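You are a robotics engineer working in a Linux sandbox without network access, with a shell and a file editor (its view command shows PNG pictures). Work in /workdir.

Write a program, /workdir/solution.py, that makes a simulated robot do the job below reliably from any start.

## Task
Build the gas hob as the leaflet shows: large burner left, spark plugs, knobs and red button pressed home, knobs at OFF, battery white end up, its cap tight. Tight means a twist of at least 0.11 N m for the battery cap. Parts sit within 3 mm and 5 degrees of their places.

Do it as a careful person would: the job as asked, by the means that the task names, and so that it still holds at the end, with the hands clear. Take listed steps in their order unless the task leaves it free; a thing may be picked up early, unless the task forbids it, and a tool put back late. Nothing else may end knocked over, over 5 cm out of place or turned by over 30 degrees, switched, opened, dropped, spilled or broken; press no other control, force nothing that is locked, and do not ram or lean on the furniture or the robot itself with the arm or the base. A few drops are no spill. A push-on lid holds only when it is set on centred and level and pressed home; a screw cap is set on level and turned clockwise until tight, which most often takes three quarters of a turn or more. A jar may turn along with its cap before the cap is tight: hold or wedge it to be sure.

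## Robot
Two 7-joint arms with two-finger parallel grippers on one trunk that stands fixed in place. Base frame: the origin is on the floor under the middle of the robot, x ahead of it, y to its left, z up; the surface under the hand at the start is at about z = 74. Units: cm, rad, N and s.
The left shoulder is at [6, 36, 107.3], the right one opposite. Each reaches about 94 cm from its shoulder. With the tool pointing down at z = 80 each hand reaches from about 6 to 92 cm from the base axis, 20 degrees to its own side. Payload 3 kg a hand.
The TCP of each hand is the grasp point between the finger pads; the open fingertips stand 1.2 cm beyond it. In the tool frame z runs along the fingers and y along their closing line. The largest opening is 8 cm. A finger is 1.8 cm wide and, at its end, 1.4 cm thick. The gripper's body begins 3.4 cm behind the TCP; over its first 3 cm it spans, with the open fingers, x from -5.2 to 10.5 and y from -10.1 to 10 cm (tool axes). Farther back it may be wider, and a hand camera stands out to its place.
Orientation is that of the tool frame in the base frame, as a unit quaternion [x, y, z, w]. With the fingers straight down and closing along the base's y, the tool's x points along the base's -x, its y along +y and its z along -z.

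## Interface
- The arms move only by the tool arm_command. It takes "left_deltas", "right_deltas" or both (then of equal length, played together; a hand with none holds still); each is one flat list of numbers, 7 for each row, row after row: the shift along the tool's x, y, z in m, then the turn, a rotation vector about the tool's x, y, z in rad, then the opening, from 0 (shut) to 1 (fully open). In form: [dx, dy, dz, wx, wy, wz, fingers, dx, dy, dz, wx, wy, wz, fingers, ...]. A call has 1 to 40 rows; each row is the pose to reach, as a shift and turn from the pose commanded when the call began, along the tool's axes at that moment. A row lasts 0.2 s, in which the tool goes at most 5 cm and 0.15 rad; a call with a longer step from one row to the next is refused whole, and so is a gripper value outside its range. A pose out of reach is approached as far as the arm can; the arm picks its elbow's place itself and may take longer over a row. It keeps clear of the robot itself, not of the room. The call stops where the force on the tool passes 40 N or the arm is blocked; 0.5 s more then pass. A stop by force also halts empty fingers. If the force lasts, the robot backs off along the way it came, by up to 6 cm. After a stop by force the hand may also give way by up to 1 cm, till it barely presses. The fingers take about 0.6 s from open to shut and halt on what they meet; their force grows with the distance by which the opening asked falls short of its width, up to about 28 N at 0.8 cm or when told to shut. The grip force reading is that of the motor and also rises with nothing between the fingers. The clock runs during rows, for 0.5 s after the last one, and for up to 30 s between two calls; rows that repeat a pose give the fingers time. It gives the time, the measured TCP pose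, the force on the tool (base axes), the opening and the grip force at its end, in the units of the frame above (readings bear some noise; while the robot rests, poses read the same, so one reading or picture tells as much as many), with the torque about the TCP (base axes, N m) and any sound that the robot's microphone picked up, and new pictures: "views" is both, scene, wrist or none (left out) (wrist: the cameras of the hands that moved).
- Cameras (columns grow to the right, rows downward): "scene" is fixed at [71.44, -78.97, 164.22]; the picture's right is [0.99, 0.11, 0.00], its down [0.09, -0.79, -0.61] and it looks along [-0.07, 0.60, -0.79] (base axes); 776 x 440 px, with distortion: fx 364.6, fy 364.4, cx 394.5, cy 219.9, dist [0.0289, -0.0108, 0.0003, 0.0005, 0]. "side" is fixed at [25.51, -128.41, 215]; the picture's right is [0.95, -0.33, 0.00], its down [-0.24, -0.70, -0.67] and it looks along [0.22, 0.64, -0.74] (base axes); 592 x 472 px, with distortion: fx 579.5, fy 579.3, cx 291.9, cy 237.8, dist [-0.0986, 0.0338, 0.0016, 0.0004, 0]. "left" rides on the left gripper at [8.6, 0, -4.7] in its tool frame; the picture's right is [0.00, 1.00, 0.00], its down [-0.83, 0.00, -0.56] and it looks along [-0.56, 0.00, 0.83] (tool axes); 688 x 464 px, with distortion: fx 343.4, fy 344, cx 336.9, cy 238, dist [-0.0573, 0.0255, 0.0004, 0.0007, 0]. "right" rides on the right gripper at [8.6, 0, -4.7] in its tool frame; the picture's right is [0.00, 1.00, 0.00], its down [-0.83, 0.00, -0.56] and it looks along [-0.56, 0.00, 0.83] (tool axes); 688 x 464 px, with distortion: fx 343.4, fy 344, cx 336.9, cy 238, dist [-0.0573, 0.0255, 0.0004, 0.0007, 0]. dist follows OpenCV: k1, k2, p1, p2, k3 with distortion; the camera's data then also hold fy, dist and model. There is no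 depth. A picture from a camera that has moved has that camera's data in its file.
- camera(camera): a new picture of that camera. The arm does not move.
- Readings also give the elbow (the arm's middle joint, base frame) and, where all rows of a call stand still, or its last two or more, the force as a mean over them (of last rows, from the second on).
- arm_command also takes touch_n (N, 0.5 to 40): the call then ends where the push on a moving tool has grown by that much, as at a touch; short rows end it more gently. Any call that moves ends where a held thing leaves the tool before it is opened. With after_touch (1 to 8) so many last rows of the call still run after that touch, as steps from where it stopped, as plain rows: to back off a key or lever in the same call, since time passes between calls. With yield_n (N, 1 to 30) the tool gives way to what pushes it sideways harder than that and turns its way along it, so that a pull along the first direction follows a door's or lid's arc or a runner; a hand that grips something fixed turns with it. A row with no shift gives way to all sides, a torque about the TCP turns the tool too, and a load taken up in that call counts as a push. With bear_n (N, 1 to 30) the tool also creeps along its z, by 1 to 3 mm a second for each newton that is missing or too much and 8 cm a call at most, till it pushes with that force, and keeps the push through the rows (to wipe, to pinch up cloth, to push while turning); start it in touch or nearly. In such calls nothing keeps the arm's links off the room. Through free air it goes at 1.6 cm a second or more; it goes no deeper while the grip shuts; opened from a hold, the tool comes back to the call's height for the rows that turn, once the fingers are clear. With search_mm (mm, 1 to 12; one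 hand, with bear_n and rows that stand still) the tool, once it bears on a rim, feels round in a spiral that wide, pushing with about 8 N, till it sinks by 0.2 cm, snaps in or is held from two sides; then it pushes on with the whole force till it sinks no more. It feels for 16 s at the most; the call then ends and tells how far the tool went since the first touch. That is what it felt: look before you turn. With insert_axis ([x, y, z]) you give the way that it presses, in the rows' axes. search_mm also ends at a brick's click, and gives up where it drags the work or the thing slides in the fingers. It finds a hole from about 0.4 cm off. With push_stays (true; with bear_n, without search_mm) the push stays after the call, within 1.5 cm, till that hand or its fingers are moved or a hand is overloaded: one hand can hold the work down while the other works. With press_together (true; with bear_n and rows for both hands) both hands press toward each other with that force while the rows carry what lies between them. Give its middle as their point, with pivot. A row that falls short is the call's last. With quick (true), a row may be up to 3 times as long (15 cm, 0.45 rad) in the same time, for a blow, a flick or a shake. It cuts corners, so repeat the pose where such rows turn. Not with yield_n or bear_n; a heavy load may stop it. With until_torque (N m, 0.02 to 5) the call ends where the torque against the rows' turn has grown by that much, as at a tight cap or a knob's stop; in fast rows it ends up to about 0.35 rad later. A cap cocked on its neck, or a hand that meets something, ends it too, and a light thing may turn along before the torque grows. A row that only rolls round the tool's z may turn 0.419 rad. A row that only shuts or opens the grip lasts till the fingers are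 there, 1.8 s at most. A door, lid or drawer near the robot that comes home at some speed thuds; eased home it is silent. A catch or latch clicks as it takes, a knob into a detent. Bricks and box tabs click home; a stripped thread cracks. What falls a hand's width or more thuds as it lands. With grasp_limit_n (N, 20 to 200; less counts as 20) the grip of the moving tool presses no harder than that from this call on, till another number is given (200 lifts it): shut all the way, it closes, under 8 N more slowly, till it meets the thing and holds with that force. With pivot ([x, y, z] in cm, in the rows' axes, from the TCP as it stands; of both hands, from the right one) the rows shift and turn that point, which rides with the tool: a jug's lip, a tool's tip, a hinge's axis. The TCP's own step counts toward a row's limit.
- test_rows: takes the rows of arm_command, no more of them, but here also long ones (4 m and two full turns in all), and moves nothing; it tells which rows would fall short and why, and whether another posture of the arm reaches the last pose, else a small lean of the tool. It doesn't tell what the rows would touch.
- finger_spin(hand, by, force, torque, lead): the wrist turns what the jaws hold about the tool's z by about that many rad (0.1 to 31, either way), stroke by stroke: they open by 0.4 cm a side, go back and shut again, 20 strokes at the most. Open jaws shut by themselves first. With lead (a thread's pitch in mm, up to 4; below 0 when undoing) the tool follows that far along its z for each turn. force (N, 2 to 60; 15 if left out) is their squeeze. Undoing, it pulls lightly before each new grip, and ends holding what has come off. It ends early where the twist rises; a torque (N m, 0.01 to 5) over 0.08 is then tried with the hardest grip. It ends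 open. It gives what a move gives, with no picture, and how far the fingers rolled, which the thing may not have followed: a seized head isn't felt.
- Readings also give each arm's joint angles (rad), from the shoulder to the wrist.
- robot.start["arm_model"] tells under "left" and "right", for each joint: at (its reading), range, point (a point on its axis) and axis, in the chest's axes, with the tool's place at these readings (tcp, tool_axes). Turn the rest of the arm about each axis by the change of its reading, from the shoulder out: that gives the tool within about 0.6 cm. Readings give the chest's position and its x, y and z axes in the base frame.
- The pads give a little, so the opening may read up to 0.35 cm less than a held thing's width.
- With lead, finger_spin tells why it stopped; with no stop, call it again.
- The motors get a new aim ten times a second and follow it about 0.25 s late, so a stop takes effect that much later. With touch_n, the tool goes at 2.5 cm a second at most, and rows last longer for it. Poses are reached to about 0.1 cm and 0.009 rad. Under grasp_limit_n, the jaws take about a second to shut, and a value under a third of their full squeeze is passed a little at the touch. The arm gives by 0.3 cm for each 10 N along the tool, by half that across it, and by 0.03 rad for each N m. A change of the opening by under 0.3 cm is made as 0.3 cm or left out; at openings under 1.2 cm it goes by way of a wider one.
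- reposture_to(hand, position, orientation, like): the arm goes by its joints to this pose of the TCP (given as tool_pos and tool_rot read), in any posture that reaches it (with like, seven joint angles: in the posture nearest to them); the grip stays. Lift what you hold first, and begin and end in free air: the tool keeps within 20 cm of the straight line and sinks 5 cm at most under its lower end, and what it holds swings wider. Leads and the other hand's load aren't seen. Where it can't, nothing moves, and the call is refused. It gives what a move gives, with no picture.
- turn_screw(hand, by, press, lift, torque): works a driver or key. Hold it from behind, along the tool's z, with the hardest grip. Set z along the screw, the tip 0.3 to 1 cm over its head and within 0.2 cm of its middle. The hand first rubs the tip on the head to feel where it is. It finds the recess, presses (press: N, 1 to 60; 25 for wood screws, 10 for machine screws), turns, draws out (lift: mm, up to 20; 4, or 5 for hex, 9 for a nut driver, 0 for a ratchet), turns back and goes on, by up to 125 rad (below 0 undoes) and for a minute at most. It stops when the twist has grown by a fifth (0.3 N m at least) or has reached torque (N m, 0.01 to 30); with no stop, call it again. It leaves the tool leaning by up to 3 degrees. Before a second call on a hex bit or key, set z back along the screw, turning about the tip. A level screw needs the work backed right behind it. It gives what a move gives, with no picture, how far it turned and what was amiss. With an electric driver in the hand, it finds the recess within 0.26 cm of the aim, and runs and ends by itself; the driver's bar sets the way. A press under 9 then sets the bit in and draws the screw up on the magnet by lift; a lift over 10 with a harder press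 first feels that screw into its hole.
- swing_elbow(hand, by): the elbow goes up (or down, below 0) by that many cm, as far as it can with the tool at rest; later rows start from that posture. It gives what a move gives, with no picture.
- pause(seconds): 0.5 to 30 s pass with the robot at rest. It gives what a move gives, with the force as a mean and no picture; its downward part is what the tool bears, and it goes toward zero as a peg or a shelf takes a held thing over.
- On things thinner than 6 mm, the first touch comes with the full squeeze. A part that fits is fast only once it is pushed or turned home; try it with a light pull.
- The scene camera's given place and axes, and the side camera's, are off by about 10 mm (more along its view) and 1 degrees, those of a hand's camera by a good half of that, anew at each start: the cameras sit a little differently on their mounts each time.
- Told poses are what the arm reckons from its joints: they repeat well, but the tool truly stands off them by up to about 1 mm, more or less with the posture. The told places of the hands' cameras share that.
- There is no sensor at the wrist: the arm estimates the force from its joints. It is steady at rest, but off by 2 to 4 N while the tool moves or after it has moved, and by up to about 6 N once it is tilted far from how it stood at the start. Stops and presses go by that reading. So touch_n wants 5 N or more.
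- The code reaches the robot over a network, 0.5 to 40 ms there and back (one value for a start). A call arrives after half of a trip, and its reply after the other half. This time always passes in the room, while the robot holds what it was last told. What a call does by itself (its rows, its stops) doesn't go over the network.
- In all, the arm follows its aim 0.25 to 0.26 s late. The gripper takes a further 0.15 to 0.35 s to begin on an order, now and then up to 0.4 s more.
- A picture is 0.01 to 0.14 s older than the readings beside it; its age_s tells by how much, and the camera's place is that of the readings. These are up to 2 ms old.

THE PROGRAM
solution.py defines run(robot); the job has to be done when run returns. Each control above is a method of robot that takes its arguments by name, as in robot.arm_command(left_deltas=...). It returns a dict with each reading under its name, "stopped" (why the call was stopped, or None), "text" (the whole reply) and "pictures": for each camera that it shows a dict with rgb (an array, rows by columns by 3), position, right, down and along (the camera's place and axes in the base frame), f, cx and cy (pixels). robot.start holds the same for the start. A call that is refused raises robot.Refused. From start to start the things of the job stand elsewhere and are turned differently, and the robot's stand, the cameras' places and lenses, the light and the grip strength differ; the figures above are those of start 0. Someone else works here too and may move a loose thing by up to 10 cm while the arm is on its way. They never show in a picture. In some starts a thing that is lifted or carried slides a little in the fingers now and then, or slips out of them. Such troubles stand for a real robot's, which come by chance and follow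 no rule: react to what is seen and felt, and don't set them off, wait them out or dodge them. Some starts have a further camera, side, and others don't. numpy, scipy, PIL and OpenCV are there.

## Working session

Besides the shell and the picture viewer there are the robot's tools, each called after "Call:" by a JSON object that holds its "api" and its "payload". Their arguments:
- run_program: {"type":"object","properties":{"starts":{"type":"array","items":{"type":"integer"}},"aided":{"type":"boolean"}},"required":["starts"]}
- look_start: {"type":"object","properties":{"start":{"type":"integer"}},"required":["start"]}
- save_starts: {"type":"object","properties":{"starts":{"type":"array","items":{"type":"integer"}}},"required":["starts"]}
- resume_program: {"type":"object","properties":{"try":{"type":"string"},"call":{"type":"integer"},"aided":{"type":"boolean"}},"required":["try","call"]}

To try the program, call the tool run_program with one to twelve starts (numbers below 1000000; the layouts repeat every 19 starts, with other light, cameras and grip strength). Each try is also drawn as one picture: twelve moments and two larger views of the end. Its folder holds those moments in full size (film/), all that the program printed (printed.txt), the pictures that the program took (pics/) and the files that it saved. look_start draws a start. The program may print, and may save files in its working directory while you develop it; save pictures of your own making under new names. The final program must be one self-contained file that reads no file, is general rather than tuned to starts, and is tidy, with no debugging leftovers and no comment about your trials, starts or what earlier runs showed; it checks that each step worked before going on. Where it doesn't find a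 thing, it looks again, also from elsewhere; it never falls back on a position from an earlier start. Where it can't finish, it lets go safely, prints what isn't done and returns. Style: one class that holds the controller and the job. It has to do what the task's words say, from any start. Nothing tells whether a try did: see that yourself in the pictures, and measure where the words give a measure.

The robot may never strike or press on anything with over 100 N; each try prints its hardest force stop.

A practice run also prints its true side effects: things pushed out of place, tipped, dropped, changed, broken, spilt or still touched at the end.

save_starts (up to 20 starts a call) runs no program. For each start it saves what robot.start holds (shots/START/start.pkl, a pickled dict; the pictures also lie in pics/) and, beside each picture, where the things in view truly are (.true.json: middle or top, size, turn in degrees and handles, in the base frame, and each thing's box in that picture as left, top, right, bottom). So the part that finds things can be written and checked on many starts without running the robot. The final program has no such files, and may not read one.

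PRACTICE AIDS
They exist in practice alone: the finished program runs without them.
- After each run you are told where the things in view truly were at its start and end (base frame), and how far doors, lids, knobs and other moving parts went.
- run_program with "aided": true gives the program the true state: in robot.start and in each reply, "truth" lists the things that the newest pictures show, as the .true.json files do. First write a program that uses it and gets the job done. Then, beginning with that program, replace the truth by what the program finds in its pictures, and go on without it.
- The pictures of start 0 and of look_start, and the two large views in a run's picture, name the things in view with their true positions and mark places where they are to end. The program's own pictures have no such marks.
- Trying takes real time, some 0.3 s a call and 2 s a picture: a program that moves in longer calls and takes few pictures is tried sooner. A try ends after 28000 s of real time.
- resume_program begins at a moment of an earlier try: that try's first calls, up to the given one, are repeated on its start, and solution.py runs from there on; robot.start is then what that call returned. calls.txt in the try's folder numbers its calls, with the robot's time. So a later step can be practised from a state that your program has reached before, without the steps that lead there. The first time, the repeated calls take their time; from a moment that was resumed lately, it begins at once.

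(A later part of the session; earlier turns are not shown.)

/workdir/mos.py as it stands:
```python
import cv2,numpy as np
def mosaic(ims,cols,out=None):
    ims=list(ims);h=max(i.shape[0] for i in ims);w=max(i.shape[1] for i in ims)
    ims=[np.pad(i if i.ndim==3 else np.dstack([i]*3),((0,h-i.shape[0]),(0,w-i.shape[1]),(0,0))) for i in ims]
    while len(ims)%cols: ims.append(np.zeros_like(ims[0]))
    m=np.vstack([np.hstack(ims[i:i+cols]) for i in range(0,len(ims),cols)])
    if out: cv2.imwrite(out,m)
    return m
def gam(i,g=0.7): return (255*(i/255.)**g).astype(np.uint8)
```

```bash
cd /workdir && ls && wc -l src/*.py && cat cfg.json && cat devhook.py
```

```text
__pycache__
ba0.py
ba1.py
build.py
cal4.pkl
cal9.pkl
cam.py
cfg.json
col.py
dev.py
devhook.py
devold.py
ed.py
hob4.pkl
hook1.py
knobs.py
lg.py
lib.py
m_bowl.py
m_hob.py
m_knob.py
m_more.py
m_parts.py
mos.py
pics
replay.py
runs
sh.py
shots
side.py
solution.py
src
src_v1
start0
states
summ.py
t1.py
t_cal.py
t_sur.py
v
x1.py
  190 src/a_geom.py
  118 src/b_models.py
  273 src/c_vision.py
  193 src/d_survey.py
  224 src/e_plan.py
  811 src/f_job.py
 1809 total
{"ckpt":"/workdir/runs/024_start25/ckpt_219.pkl","script":"x1.py"}
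import pickle,time,json,glob,os,re,sys
sys.path.insert(0,'/workdir')
from mos import mosaic,gam
np.set_printoptions(suppress=True,linewidth=200)
class Counting:
    def __init__(s,r): s.r=r;s.n=0;s.start=r.start;s.Refused=r.Refused;s.log=open('log.txt','w')
    def __getattr__(s,k):
        def f(**a):
            s.n+=1;o=getattr(s.r,k)(**a)
            extra=[l for l in o['text'].splitlines() if not re.match(r'(left|right)[_ ]|chest|time_s|stops so far',l)]
            if extra: print('   #%d'%s.n,k,{x:y for x,y in a.items() if 'deltas' not in x},' | '.join(extra)[:400],file=s.log,flush=True)
            return o
        return f
def overlay(v,shape,pose,others,size=260,pad=25):
    _,_,px,nn=expected(v,shape,pose,others)
    if not len(px): return np.zeros((size,size,3),np.uint8)
    c=(px.min(0)+px.max(0))/2;half=np.ptp(px,axis=0).max()/2+pad;k=size/(2*half)
    A=np.array([[-k,0,size/2+k*c[0]],[0,-k,size/2+k*c[1]]])
    im=gam(cv2.warpAffine(np.clip(v.rgb,0,255).astype(np.uint8)[...,::-1],A,(size,size),flags=cv2.INTER_CUBIC),.7).copy()
    off,con=nearest_edges(v,px,nn,2)
    for p,o,cc in zip(px@A[:,:2].T+A[:,2],off,con):
        cv2.circle(im,(int(p[0]*16),int(p[1]*16)),12,(0,255,0) if abs(o)<1 and cc>.3 else (0,0,255),-1,cv2.LINE_AA,4)
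    return im
class Dev(HobBuilder):
    ims=[]
    k=0
    def note(s,*w):
        if w[0]=='SETBACK': s.save(s.k)
        print('#%d'%s.robot.n,*[round(float(x),2) if isinstance(x,(float,np.floating)) else x for x in w],file=s.robot.log,flush=True)
    def show(s,v,name,pose,others):
        im=overlay(v,KINDS[name].shape,pose,others);cv2.putText(im,'%d'%s.robot.n,(2,14),0,.5,(255,255,0));s.ims.append(im)
        cv2.imwrite('show_%03d_%d.png'%(s.robot.n,len(s.ims)),im)
    def view(s,hand):
        v=super().view(hand);p=dict(s.reading['pictures'][hand]);p['rgb']=cv2.imencode('.png',p['rgb'])[1]
        pickle.dump((p,{k:x for k,x in s.reading.items() if k!='pictures'},s.state()),open('view_%03d.pkl'%s.robot.n,'wb'));return v
    def state(s): return {k:(np.packbits(v) if k in('bare','beyond') else v) for k,v in s.__dict__.items() if k not in('robot','reading')}
    def key(s): return '%.0f_%.0f_%.0f_%.0f'%(*s.reading['left_tool_pos'][:2],*s.reading['right_tool_pos'][:2])
    def save(s,k):
        pickle.dump((s.robot.n,k,s.reading['time_s'],np.r_[s.reading['left_tool_pos'],s.reading['right_tool_pos']],s.state()),open('ckpt_%03d.pkl'%s.robot.n,'wb'))
    def load(s):
        n,k,t,pos,st=pickle.load(open(CFG['ckpt'],'rb'))
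        assert pos is None or np.abs(pos-np.r_[s.reading['left_tool_pos'],s.reading['right_tool_pos']]).max()<.5,'wrong ckpt'
        for f in('bare','beyond'): st[f]=np.unpackbits(st[f]).reshape(CELLS).astype(bool if f=='bare' else np.uint8)
        s.__dict__.update(st);s.robot.n=n;return k
CFG=json.load(open('/workdir/cfg.json'))
def run(robot):
    t0=time.time();b=Dev(Counting(robot));k0=0
    if robot.start['time_s']>1: k0=b.load()
    else:
        b.persist(b.get_bearings);b.note('missing',[n for n in KINDS if b.missing(n)])
    if CFG.get('script'): return exec(open('/workdir/'+CFG['script']).read(),dict(globals(),b=b))
    try:
        for k in CFG.get('steps') or range(k0,CFG.get('end',len(STEPS))):
            b.k=k;b.save(k);b.note('=====',k,STEPS[k].name,'wall',round(time.time()-t0))
            b.persist(b.fit_part,STEPS[k])
        b.save(k+1)
        for h in HANDS: b.park(h)
    except Setback as e: print('GAVE UP at',k,e)
```

```bash
cd /workdir && cat src/a_geom.py src/b_models.py
```

```text
import functools
import itertools
from types import SimpleNamespace as Record

import cv2
import numpy as np
from scipy.optimize import least_squares
from scipy.spatial.transform import Rotation

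# Lengths are in cm, angles in rad, poses are 4 x 4 matrices.
DEG = np.pi / 180
TABLE = 74.0


class Setback(Exception):
    """A step did not go as meant; it may be tried again."""


# ---------------------------------------------------------------- poses

def shift(x=0.0, y=0.0, z=0.0):
    pose = np.eye(4)
    pose[:3, 3] = x, y, z
    return pose


def turn(x=0.0, y=0.0, z=0.0):
    pose = np.eye(4)
    pose[:3, :3] = cv2.Rodrigues(np.array([x, y, z], float))[0]
    return pose


def twist(six):
    return shift(*six[:3]) @ turn(*six[3:6])


def flat(x, y, z, yaw=0.0):
    return shift(x, y, z) @ turn(z=yaw)


def spun(pose, yaw):
    """The pose turned about the vertical through its origin."""
    return shift(*pose[:3, 3]) @ turn(z=yaw) @ shift(*-pose[:3, 3]) @ pose


def inverse(pose):
    back = np.eye(4)
    back[:3, :3] = pose[:3, :3].T
    back[:3, 3] = -pose[:3, :3].T @ pose[:3, 3]
    return back


def moved(pose, points):
    return np.asarray(points, float) @ pose[:3, :3].T + pose[:3, 3]


def rotvec(pose):
    return Rotation.from_matrix(pose[:3, :3]).as_rotvec()


def heading(pose):
    return float(np.arctan2(pose[1, 0] - pose[0, 1], pose[0, 0] + pose[1, 1]))


def lean(pose):
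    return float(np.arccos(np.clip(pose[2, 2], -1, 1)))


def wrap(angle, period=2 * np.pi):
    return (angle + period / 2) % period - period / 2


def apart(a, b):
    return float(np.linalg.norm(a[:2, 3] - b[:2, 3]))


def angle_between(a, b):
    return float(np.linalg.norm(rotvec(inverse(a) @ b)))


def altered(record, **changes):
    return Record(**{**vars(record), **changes})


def unit(vectors):
    return vectors / np.maximum(np.linalg.norm(vectors, axis=-1, keepdims=True), 1e-9)


# ---------------------------------------------------------------- solid models

def circle(x, y, z, r):
    """Points and tangents of a level circle."""
    count = 20 if r < 0.62 else 40 if r < 1.67 else 64 if r < 4 else 100
    a = (np.arange(count) + 0.5) * 2 * np.pi / count
    return np.c_[x + r * np.cos(a), y + r * np.sin(a), np.full(count, z), -np.sin(a), np.cos(a), 0 * a]


def line(a, b, count):
    """Points and tangents of a straight edge."""
    a, b = np.array(a, float), np.array(b, float)
    along = (np.arange(count)[:, None] + 0.5) / count
    return np.c_[a + along * (b - a), np.tile(unit(b - a), (count, 1))]


def lathe(profile, rims=None, at=(0.0, 0.0)):
    """A solid of revolution; the (r, z) profile runs up the outside, and rims lists its sharp corners."""
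    profile = np.array(profile, float)
    rims = range(len(profile)) if rims is None else rims
    marks = [circle(*at, profile[i, 1], profile[i, 0]) for i in rims if profile[i, 0] > 0]
    return Record(lathes=[(np.array(at, float), profile)], boxes=[], marks=np.vstack(marks + [np.zeros((0, 6))]))


def box(low, high, pose=np.eye(4), spacing=0.4, bare=False):
    corner = np.array([low, high], float)
    marks = [np.zeros((0, 6))]
    for axis in range(0 if bare else 3):
        count = int(np.ceil((corner[1, axis] - corner[0, axis]) / spacing + 0.37))
        for i, j in np.ndindex(2, 2):
            ends = np.zeros((2, 3))
            ends[:, axis] = corner[:, axis]
            ends[:, (axis + 1) % 3] = corner[i, (axis + 1) % 3]
            ends[:, (axis + 2) % 3] = corner[j, (axis + 2) % 3]
            marks.append(line(*moved(pose, ends), count))
    return Record(lathes=[], boxes=[(inverse(pose), corner)], marks=np.vstack(marks))


def drawn(*marks):
    """Edges without a solid: prints and holes."""
    return Record(lathes=[], boxes=[], marks=np.vstack(marks))


def union(*shapes):
    return Record(lathes=[a for s in shapes for a in s.lathes], boxes=[a for s in shapes for a in s.boxes],
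                  marks=np.vstack([s.marks for s in shapes]))


def hidden(shape, points, eye, skip=0.1):
    """Which of the points the shape hides from the eye; all in the shape's frame."""
    way = unit(eye - points)
    blocked = np.zeros(len(points), bool)
    with np.errstate(all="ignore"):
        for at, profile in shape.lathes:
            middle = np.r_[at, (profile[:, 1].max() + profile[:, 1].min()) / 2]
            bound = np.hypot(profile[:, 0].max(), np.ptp(profile[:, 1]) / 2)
            near = np.nonzero(np.linalg.norm(np.cross(middle - points, way), axis=1) < bound)[0]
            p, d = points[near] - np.r_[at, 0], way[near]
            (r0, z0), (r1, z1) = profile.T, np.roll(profile, -1, axis=0).T
            level = np.abs(z1 - z0) < 1e-6
            t = (z0[level] - p[:, 2:]) / d[:, 2:]
            r = np.hypot(p[:, :1] + t * d[:, :1], p[:, 1:2] + t * d[:, 1:2])
            hit = ((t > skip) & ((r - r0[level]) * (r - r1[level]) < 0)).any(axis=1)
            r0, z0, r1, z1 = r0[~level], z0[~level], r1[~level], z1[~level]
            slope = (r1 - r0) / (z1 - z0)
            r, grow = r0 + slope * (p[:, 2:] - z0), slope * d[:, 2:]
            a = (d[:, :2] ** 2).sum(1, keepdims=True) - grow ** 2
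            b = (p[:, :2] * d[:, :2]).sum(1, keepdims=True) - r * grow
            root = np.sqrt(b * b - a * ((p[:, :2] ** 2).sum(1, keepdims=True) - r * r))
            for t in ((-b + root) / a, (-b - root) / a):
                z = p[:, 2:] + t * d[:, 2:]
                hit |= ((t > skip) & ((z - z0) * (z - z1) < 0)).any(axis=1)
            blocked[near] |= hit
        for into, corner in shape.boxes:
            p, d = moved(into, points), way @ into[:3, :3].T
            t0, t1 = (corner[0] - p) / d, (corner[1] - p) / d
            enter, leave = np.minimum(t0, t1).max(axis=1), np.maximum(t0, t1).min(axis=1)
            blocked |= leave > np.maximum(enter, 0) + skip / 4
    return blocked


def outline(shape, eye):
    """Points and tangents of the shape's edges and contours, and which of them the eye sees."""
    marks, seen = [shape.marks], [np.ones(len(shape.marks), bool)]
    for at, profile in shape.lathes:
        dx, dy = eye[:2] - at
        for (r0, z0), (r1, z1) in zip(profile[:-1], profile[1:]):
            if z1 - z0 < 0.33:
                continue
            cosine = (r0 + (r1 - r0) / (z1 - z0) * (eye[2] - z0)) / max(np.hypot(dx, dy), 1e-6)
            count = int(np.ceil((z1 - z0) / 0.16 + 0.37))
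            for side in (-1, 1):
                a = np.arctan2(dy, dx) + side * np.arccos(np.clip(cosine, -1, 1))
                out = np.array([np.cos(a), np.sin(a)])
                marks.append(line([*(at + (r0 + 0.002) * out), z0], [*(at + (r1 + 0.002) * out), z1], count))
                seen.append(np.full(count, abs(cosine) < 0.9))
    marks = np.vstack(marks)
    seen = np.concatenate(seen) & ~hidden(shape, marks[:, :3], eye)
    seen &= np.abs((marks[:, 3:] * unit(eye - marks[:, :3])).sum(axis=1)) < 0.95
    return marks, seen


# ---------------------------------------------------------------- the robot's hand

HANDS = {"left": 1, "right": -1}
DOWN = np.diag([-1.0, 1.0, -1.0, 1.0])
MOUNT = shift(8.6, 0, -4.7) @ turn(y=-0.5982) @ turn(z=np.pi / 2)
FULL_OPENING = 8.0
FINGERTIP = 1.2


def aim(yaw=0.0, tilt=0.0, roll=0.0):
    """Tool orientation; a positive tilt points the fingers away from the camera's side."""
    return turn(z=yaw) @ turn(y=-tilt) @ turn(x=roll) @ DOWN


def finger_blocks(opening):
    gap = opening / 2
    blocks = [((-0.9, gap, -0.7), (0.9, gap + 1.45, FINGERTIP)),
              ((-1.0, gap + 0.7, -1.7), (1.0, gap + 2.1, -0.7)),
              ((-1.1, gap + 1.2, -3.4), (1.1, gap + 2.75, -1.7))]
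    return blocks + [((a[0], -b[1], a[2]), (b[0], -a[1], b[2])) for a, b in blocks]


def finger_screen(opening):
    return union(*[box(np.subtract(a, 0.05), np.add(b, 0.05), bare=True) for a, b in finger_blocks(opening)])


BODY_BLOCKS = [((-2.2, -10.2, -5.0), (2.2, 10.2, -3.4)), ((-3.2, -10.4, -11.0), (3.2, 10.4, -5.0)),
               ((-5.4, -2.2, -8.5), (-2.8, 2.2, -4.2)), ((7.0, -1.8, -8.5), (11.0, 1.8, -4.2)),
               ((3.0, -0.8, -10.0), (8.0, 0.8, -6.5)), ((-6.0, -6.0, -26.0), (6.0, 6.0, -10.0))]

# ---------------------------------------------------------------- the hob and its parts

# The hob's frame lies on its top plate between the burners, with x to the back and y to the left.
PLATE = 6.2
BURNER, SOCKET, SPINDLE, PEG = 8.8, 3.7, -10.39, 5.82


def hob_model():
    pieces = [lathe([(0.79, 0), (1.01, 0), (1.01, 0.36), (0.9, 0.54), (0.79, 0.54)], (0, 1, 2, 4), (SPINDLE, 0))]
    for y in (BURNER, -BURNER):
        pieces += [lathe([(0, 0), (0.385, 0), (0.385, 0.38), (0.14, 0.69), (0, 0.69)], (1, 3), (a * PEG, y + b * PEG))
                   for a in (-1, 1) for b in (-1, 1)]
        pieces += [lathe([(0, 0), (1.2, 0), (1.2, 1.59), (0.88, 1.81), (0, 1.81)], None, (0, y)),
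                   lathe([(0, 0), (0.65, 0), (0.65, 0.64), (0.56, 0.81), (0.5, 0.81), (0.36, 0.66), (0.36, 0.1),
                          (0, 0.1)], (1, 4), (SOCKET, y)),
                   lathe([(0, 0), (1.29, 0), (1.29, 0.52), (1.1, 0.7), (0.3, 0.7), (0.3, 2.08), (0.2, 2.18), (0, 2.18)],
                         (1, 2, 4, 5), (SPINDLE, y)),
                   drawn(circle(SPINDLE, y + 3.15, 0, 0.37), circle(SPINDLE, y - 3.15, 0, 0.21))]
    return union(*pieces)


HOB = hob_model()
HOB_BODY = box((-12.6, -18.05, -PLATE), (9.5, 18.05, 0), bare=True)
WHOLE_HOB = union(HOB, HOB_BODY)
BLOCK_HOLES = [shift(0, y, 0.44) for y in (-3.58, 3.58)]


def ring_model(inner, outer, height):
    return lathe([(inner, 0), (outer, 0), (outer, height), (inner, height)])


def base_model(outer, neck):
    return lathe([(1.25, 0), (1.79, 0), (1.79, 0.7), (outer, 1.0), (outer, 1.9), (neck, 1.9), (neck, 2.24),
                  (neck - 0.1, 2.4), (1.25, 2.4)], (0, 1, 3, 4, 5, 7, 8))


def cap_model(spigot, rim):
    return lathe([(0, 0), (spigot - 0.1, 0), (spigot, 0.1), (spigot, 0.5), (rim, 0.5), (rim, 0.9), (0.7 * rim, 1.07),
                  (0, 1.15)], (1, 4, 5))


def bowl_model():
    dish = lathe([(1.27, 0), (5, 0), (5.6, 1.4), (5.39, 1.4), (4.85, 0.2), (1.27, 0.2)], (1, 2, 3, 4, 5))
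    return union(dish, drawn(circle(SOCKET, 0, 0.2, 0.885)))


def support_model():
    return union(*[box(low, high, turn(z=k * np.pi / 2), 0.6) for k in range(4) for low, high in (
        ((6.3, -7, 0), (7, 7, 0.78)), ((6.3, -0.3, 0.78), (7, 0.3, 4.4)), ((2, -0.3, 4.4), (7, 0.3, 5.33)))])


def knob_model():
    mark = [(0.31, 0.17, 2.39), (1.75, 0.17, 2.39), (1.75, -0.17, 2.39), (0.31, -0.17, 2.39)]
    return union(ring_model(0, 1.735, 0.8), box((-1.6, -0.645, 0.8), (1.6, 0.645, 2.34), spacing=0.25),
                 drawn(*[line(mark[k - 1], mark[k], 10 if k % 2 else 3) for k in range(4)]))


def block_model():
    return union(box((-1.78, -5.16, 0), (1.78, 5.16, 1.55)), drawn(circle(0, 0, 1.55, 0.77)))


def kind(shape, count, radius, height, tint, period=0.0, tumble=180):
    """period is the turn after which the thing looks the same (0 if round), tumble the most that it lies tilted."""
    return Record(shape=shape, count=count, radius=radius, height=height, tint=tint, period=period, tumble=tumble * DEG,
                  slender=height > 2 * radius)


KINDS = {
    "spark plug": kind(lathe([(0, 0), (0.37, 0), (0.37, 2.7), (0.19, 2.87), (0.05, 2.87), (0.05, 3.25), (0.21, 3.25),
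                              (0.21, 3.3), (0, 3.3)], (1, 3, 7)), 2, 0.37, 3.3, "pale"),
    "drip bowl": kind(bowl_model(), 2, 5.6, 1.4, "pale", 2 * np.pi, tumble=36),
    "large burner base": kind(base_model(2.68, 2.11), 1, 2.68, 2.4, "pale"),
    "small burner base": kind(base_model(2.09, 1.51), 1, 2.09, 2.4, "pale"),
    "large flame ring": kind(ring_model(2.19, 2.73, 1.08), 1, 2.73, 1.08, "warm", tumble=90),
    "small flame ring": kind(ring_model(1.59, 2.15, 1.08), 1, 2.15, 1.08, "warm", tumble=90),
    "large burner cap": kind(cap_model(2.11, 2.89), 1, 2.89, 1.15, "dark"),
    "small burner cap": kind(cap_model(1.49, 2.29), 1, 2.29, 1.15, "dark"),
    "pan support": kind(support_model(), 2, 9.9, 5.33, "dark", np.pi / 2, tumble=36),
    "bezel": kind(ring_model(1.35, 2.03, 0.82), 2, 2.03, 0.82, "pale", tumble=90),
    "knob": kind(knob_model(), 2, 1.73, 2.38, "dark", 2 * np.pi),
    "battery": kind(lathe([(0, 0), (0.72, 0), (0.72, 3.64), (0.72, 4.81), (0.235, 4.81), (0.235, 5), (0, 5)],
                          (1, 2, 3, 5)), 1, 0.72, 5.0, "green"),
    "battery cap": kind(lathe([(1.05, 0), (1.48, 0), (1.48, 1.6), (1.1, 1.8), (0.6, 1.8), (0.6, 2.3), (0.5, 2.38),
                               (0, 2.38), (0, 1.2), (1.05, 1.2)], (0, 1, 2, 4, 6)), 1, 1.48, 2.38, "dark"),
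    "red button": kind(lathe([(0.59, 0), (1.04, 0), (1.04, 0.95), (0.8, 1.2), (0, 1.2), (0, 0.8), (0.59, 0.8)],
                             (0, 1, 2)), 1, 1.04, 1.2, "red"),
    "block": kind(block_model(), 1, 5.46, 1.55, "warm", np.pi, tumble=0),
}
```

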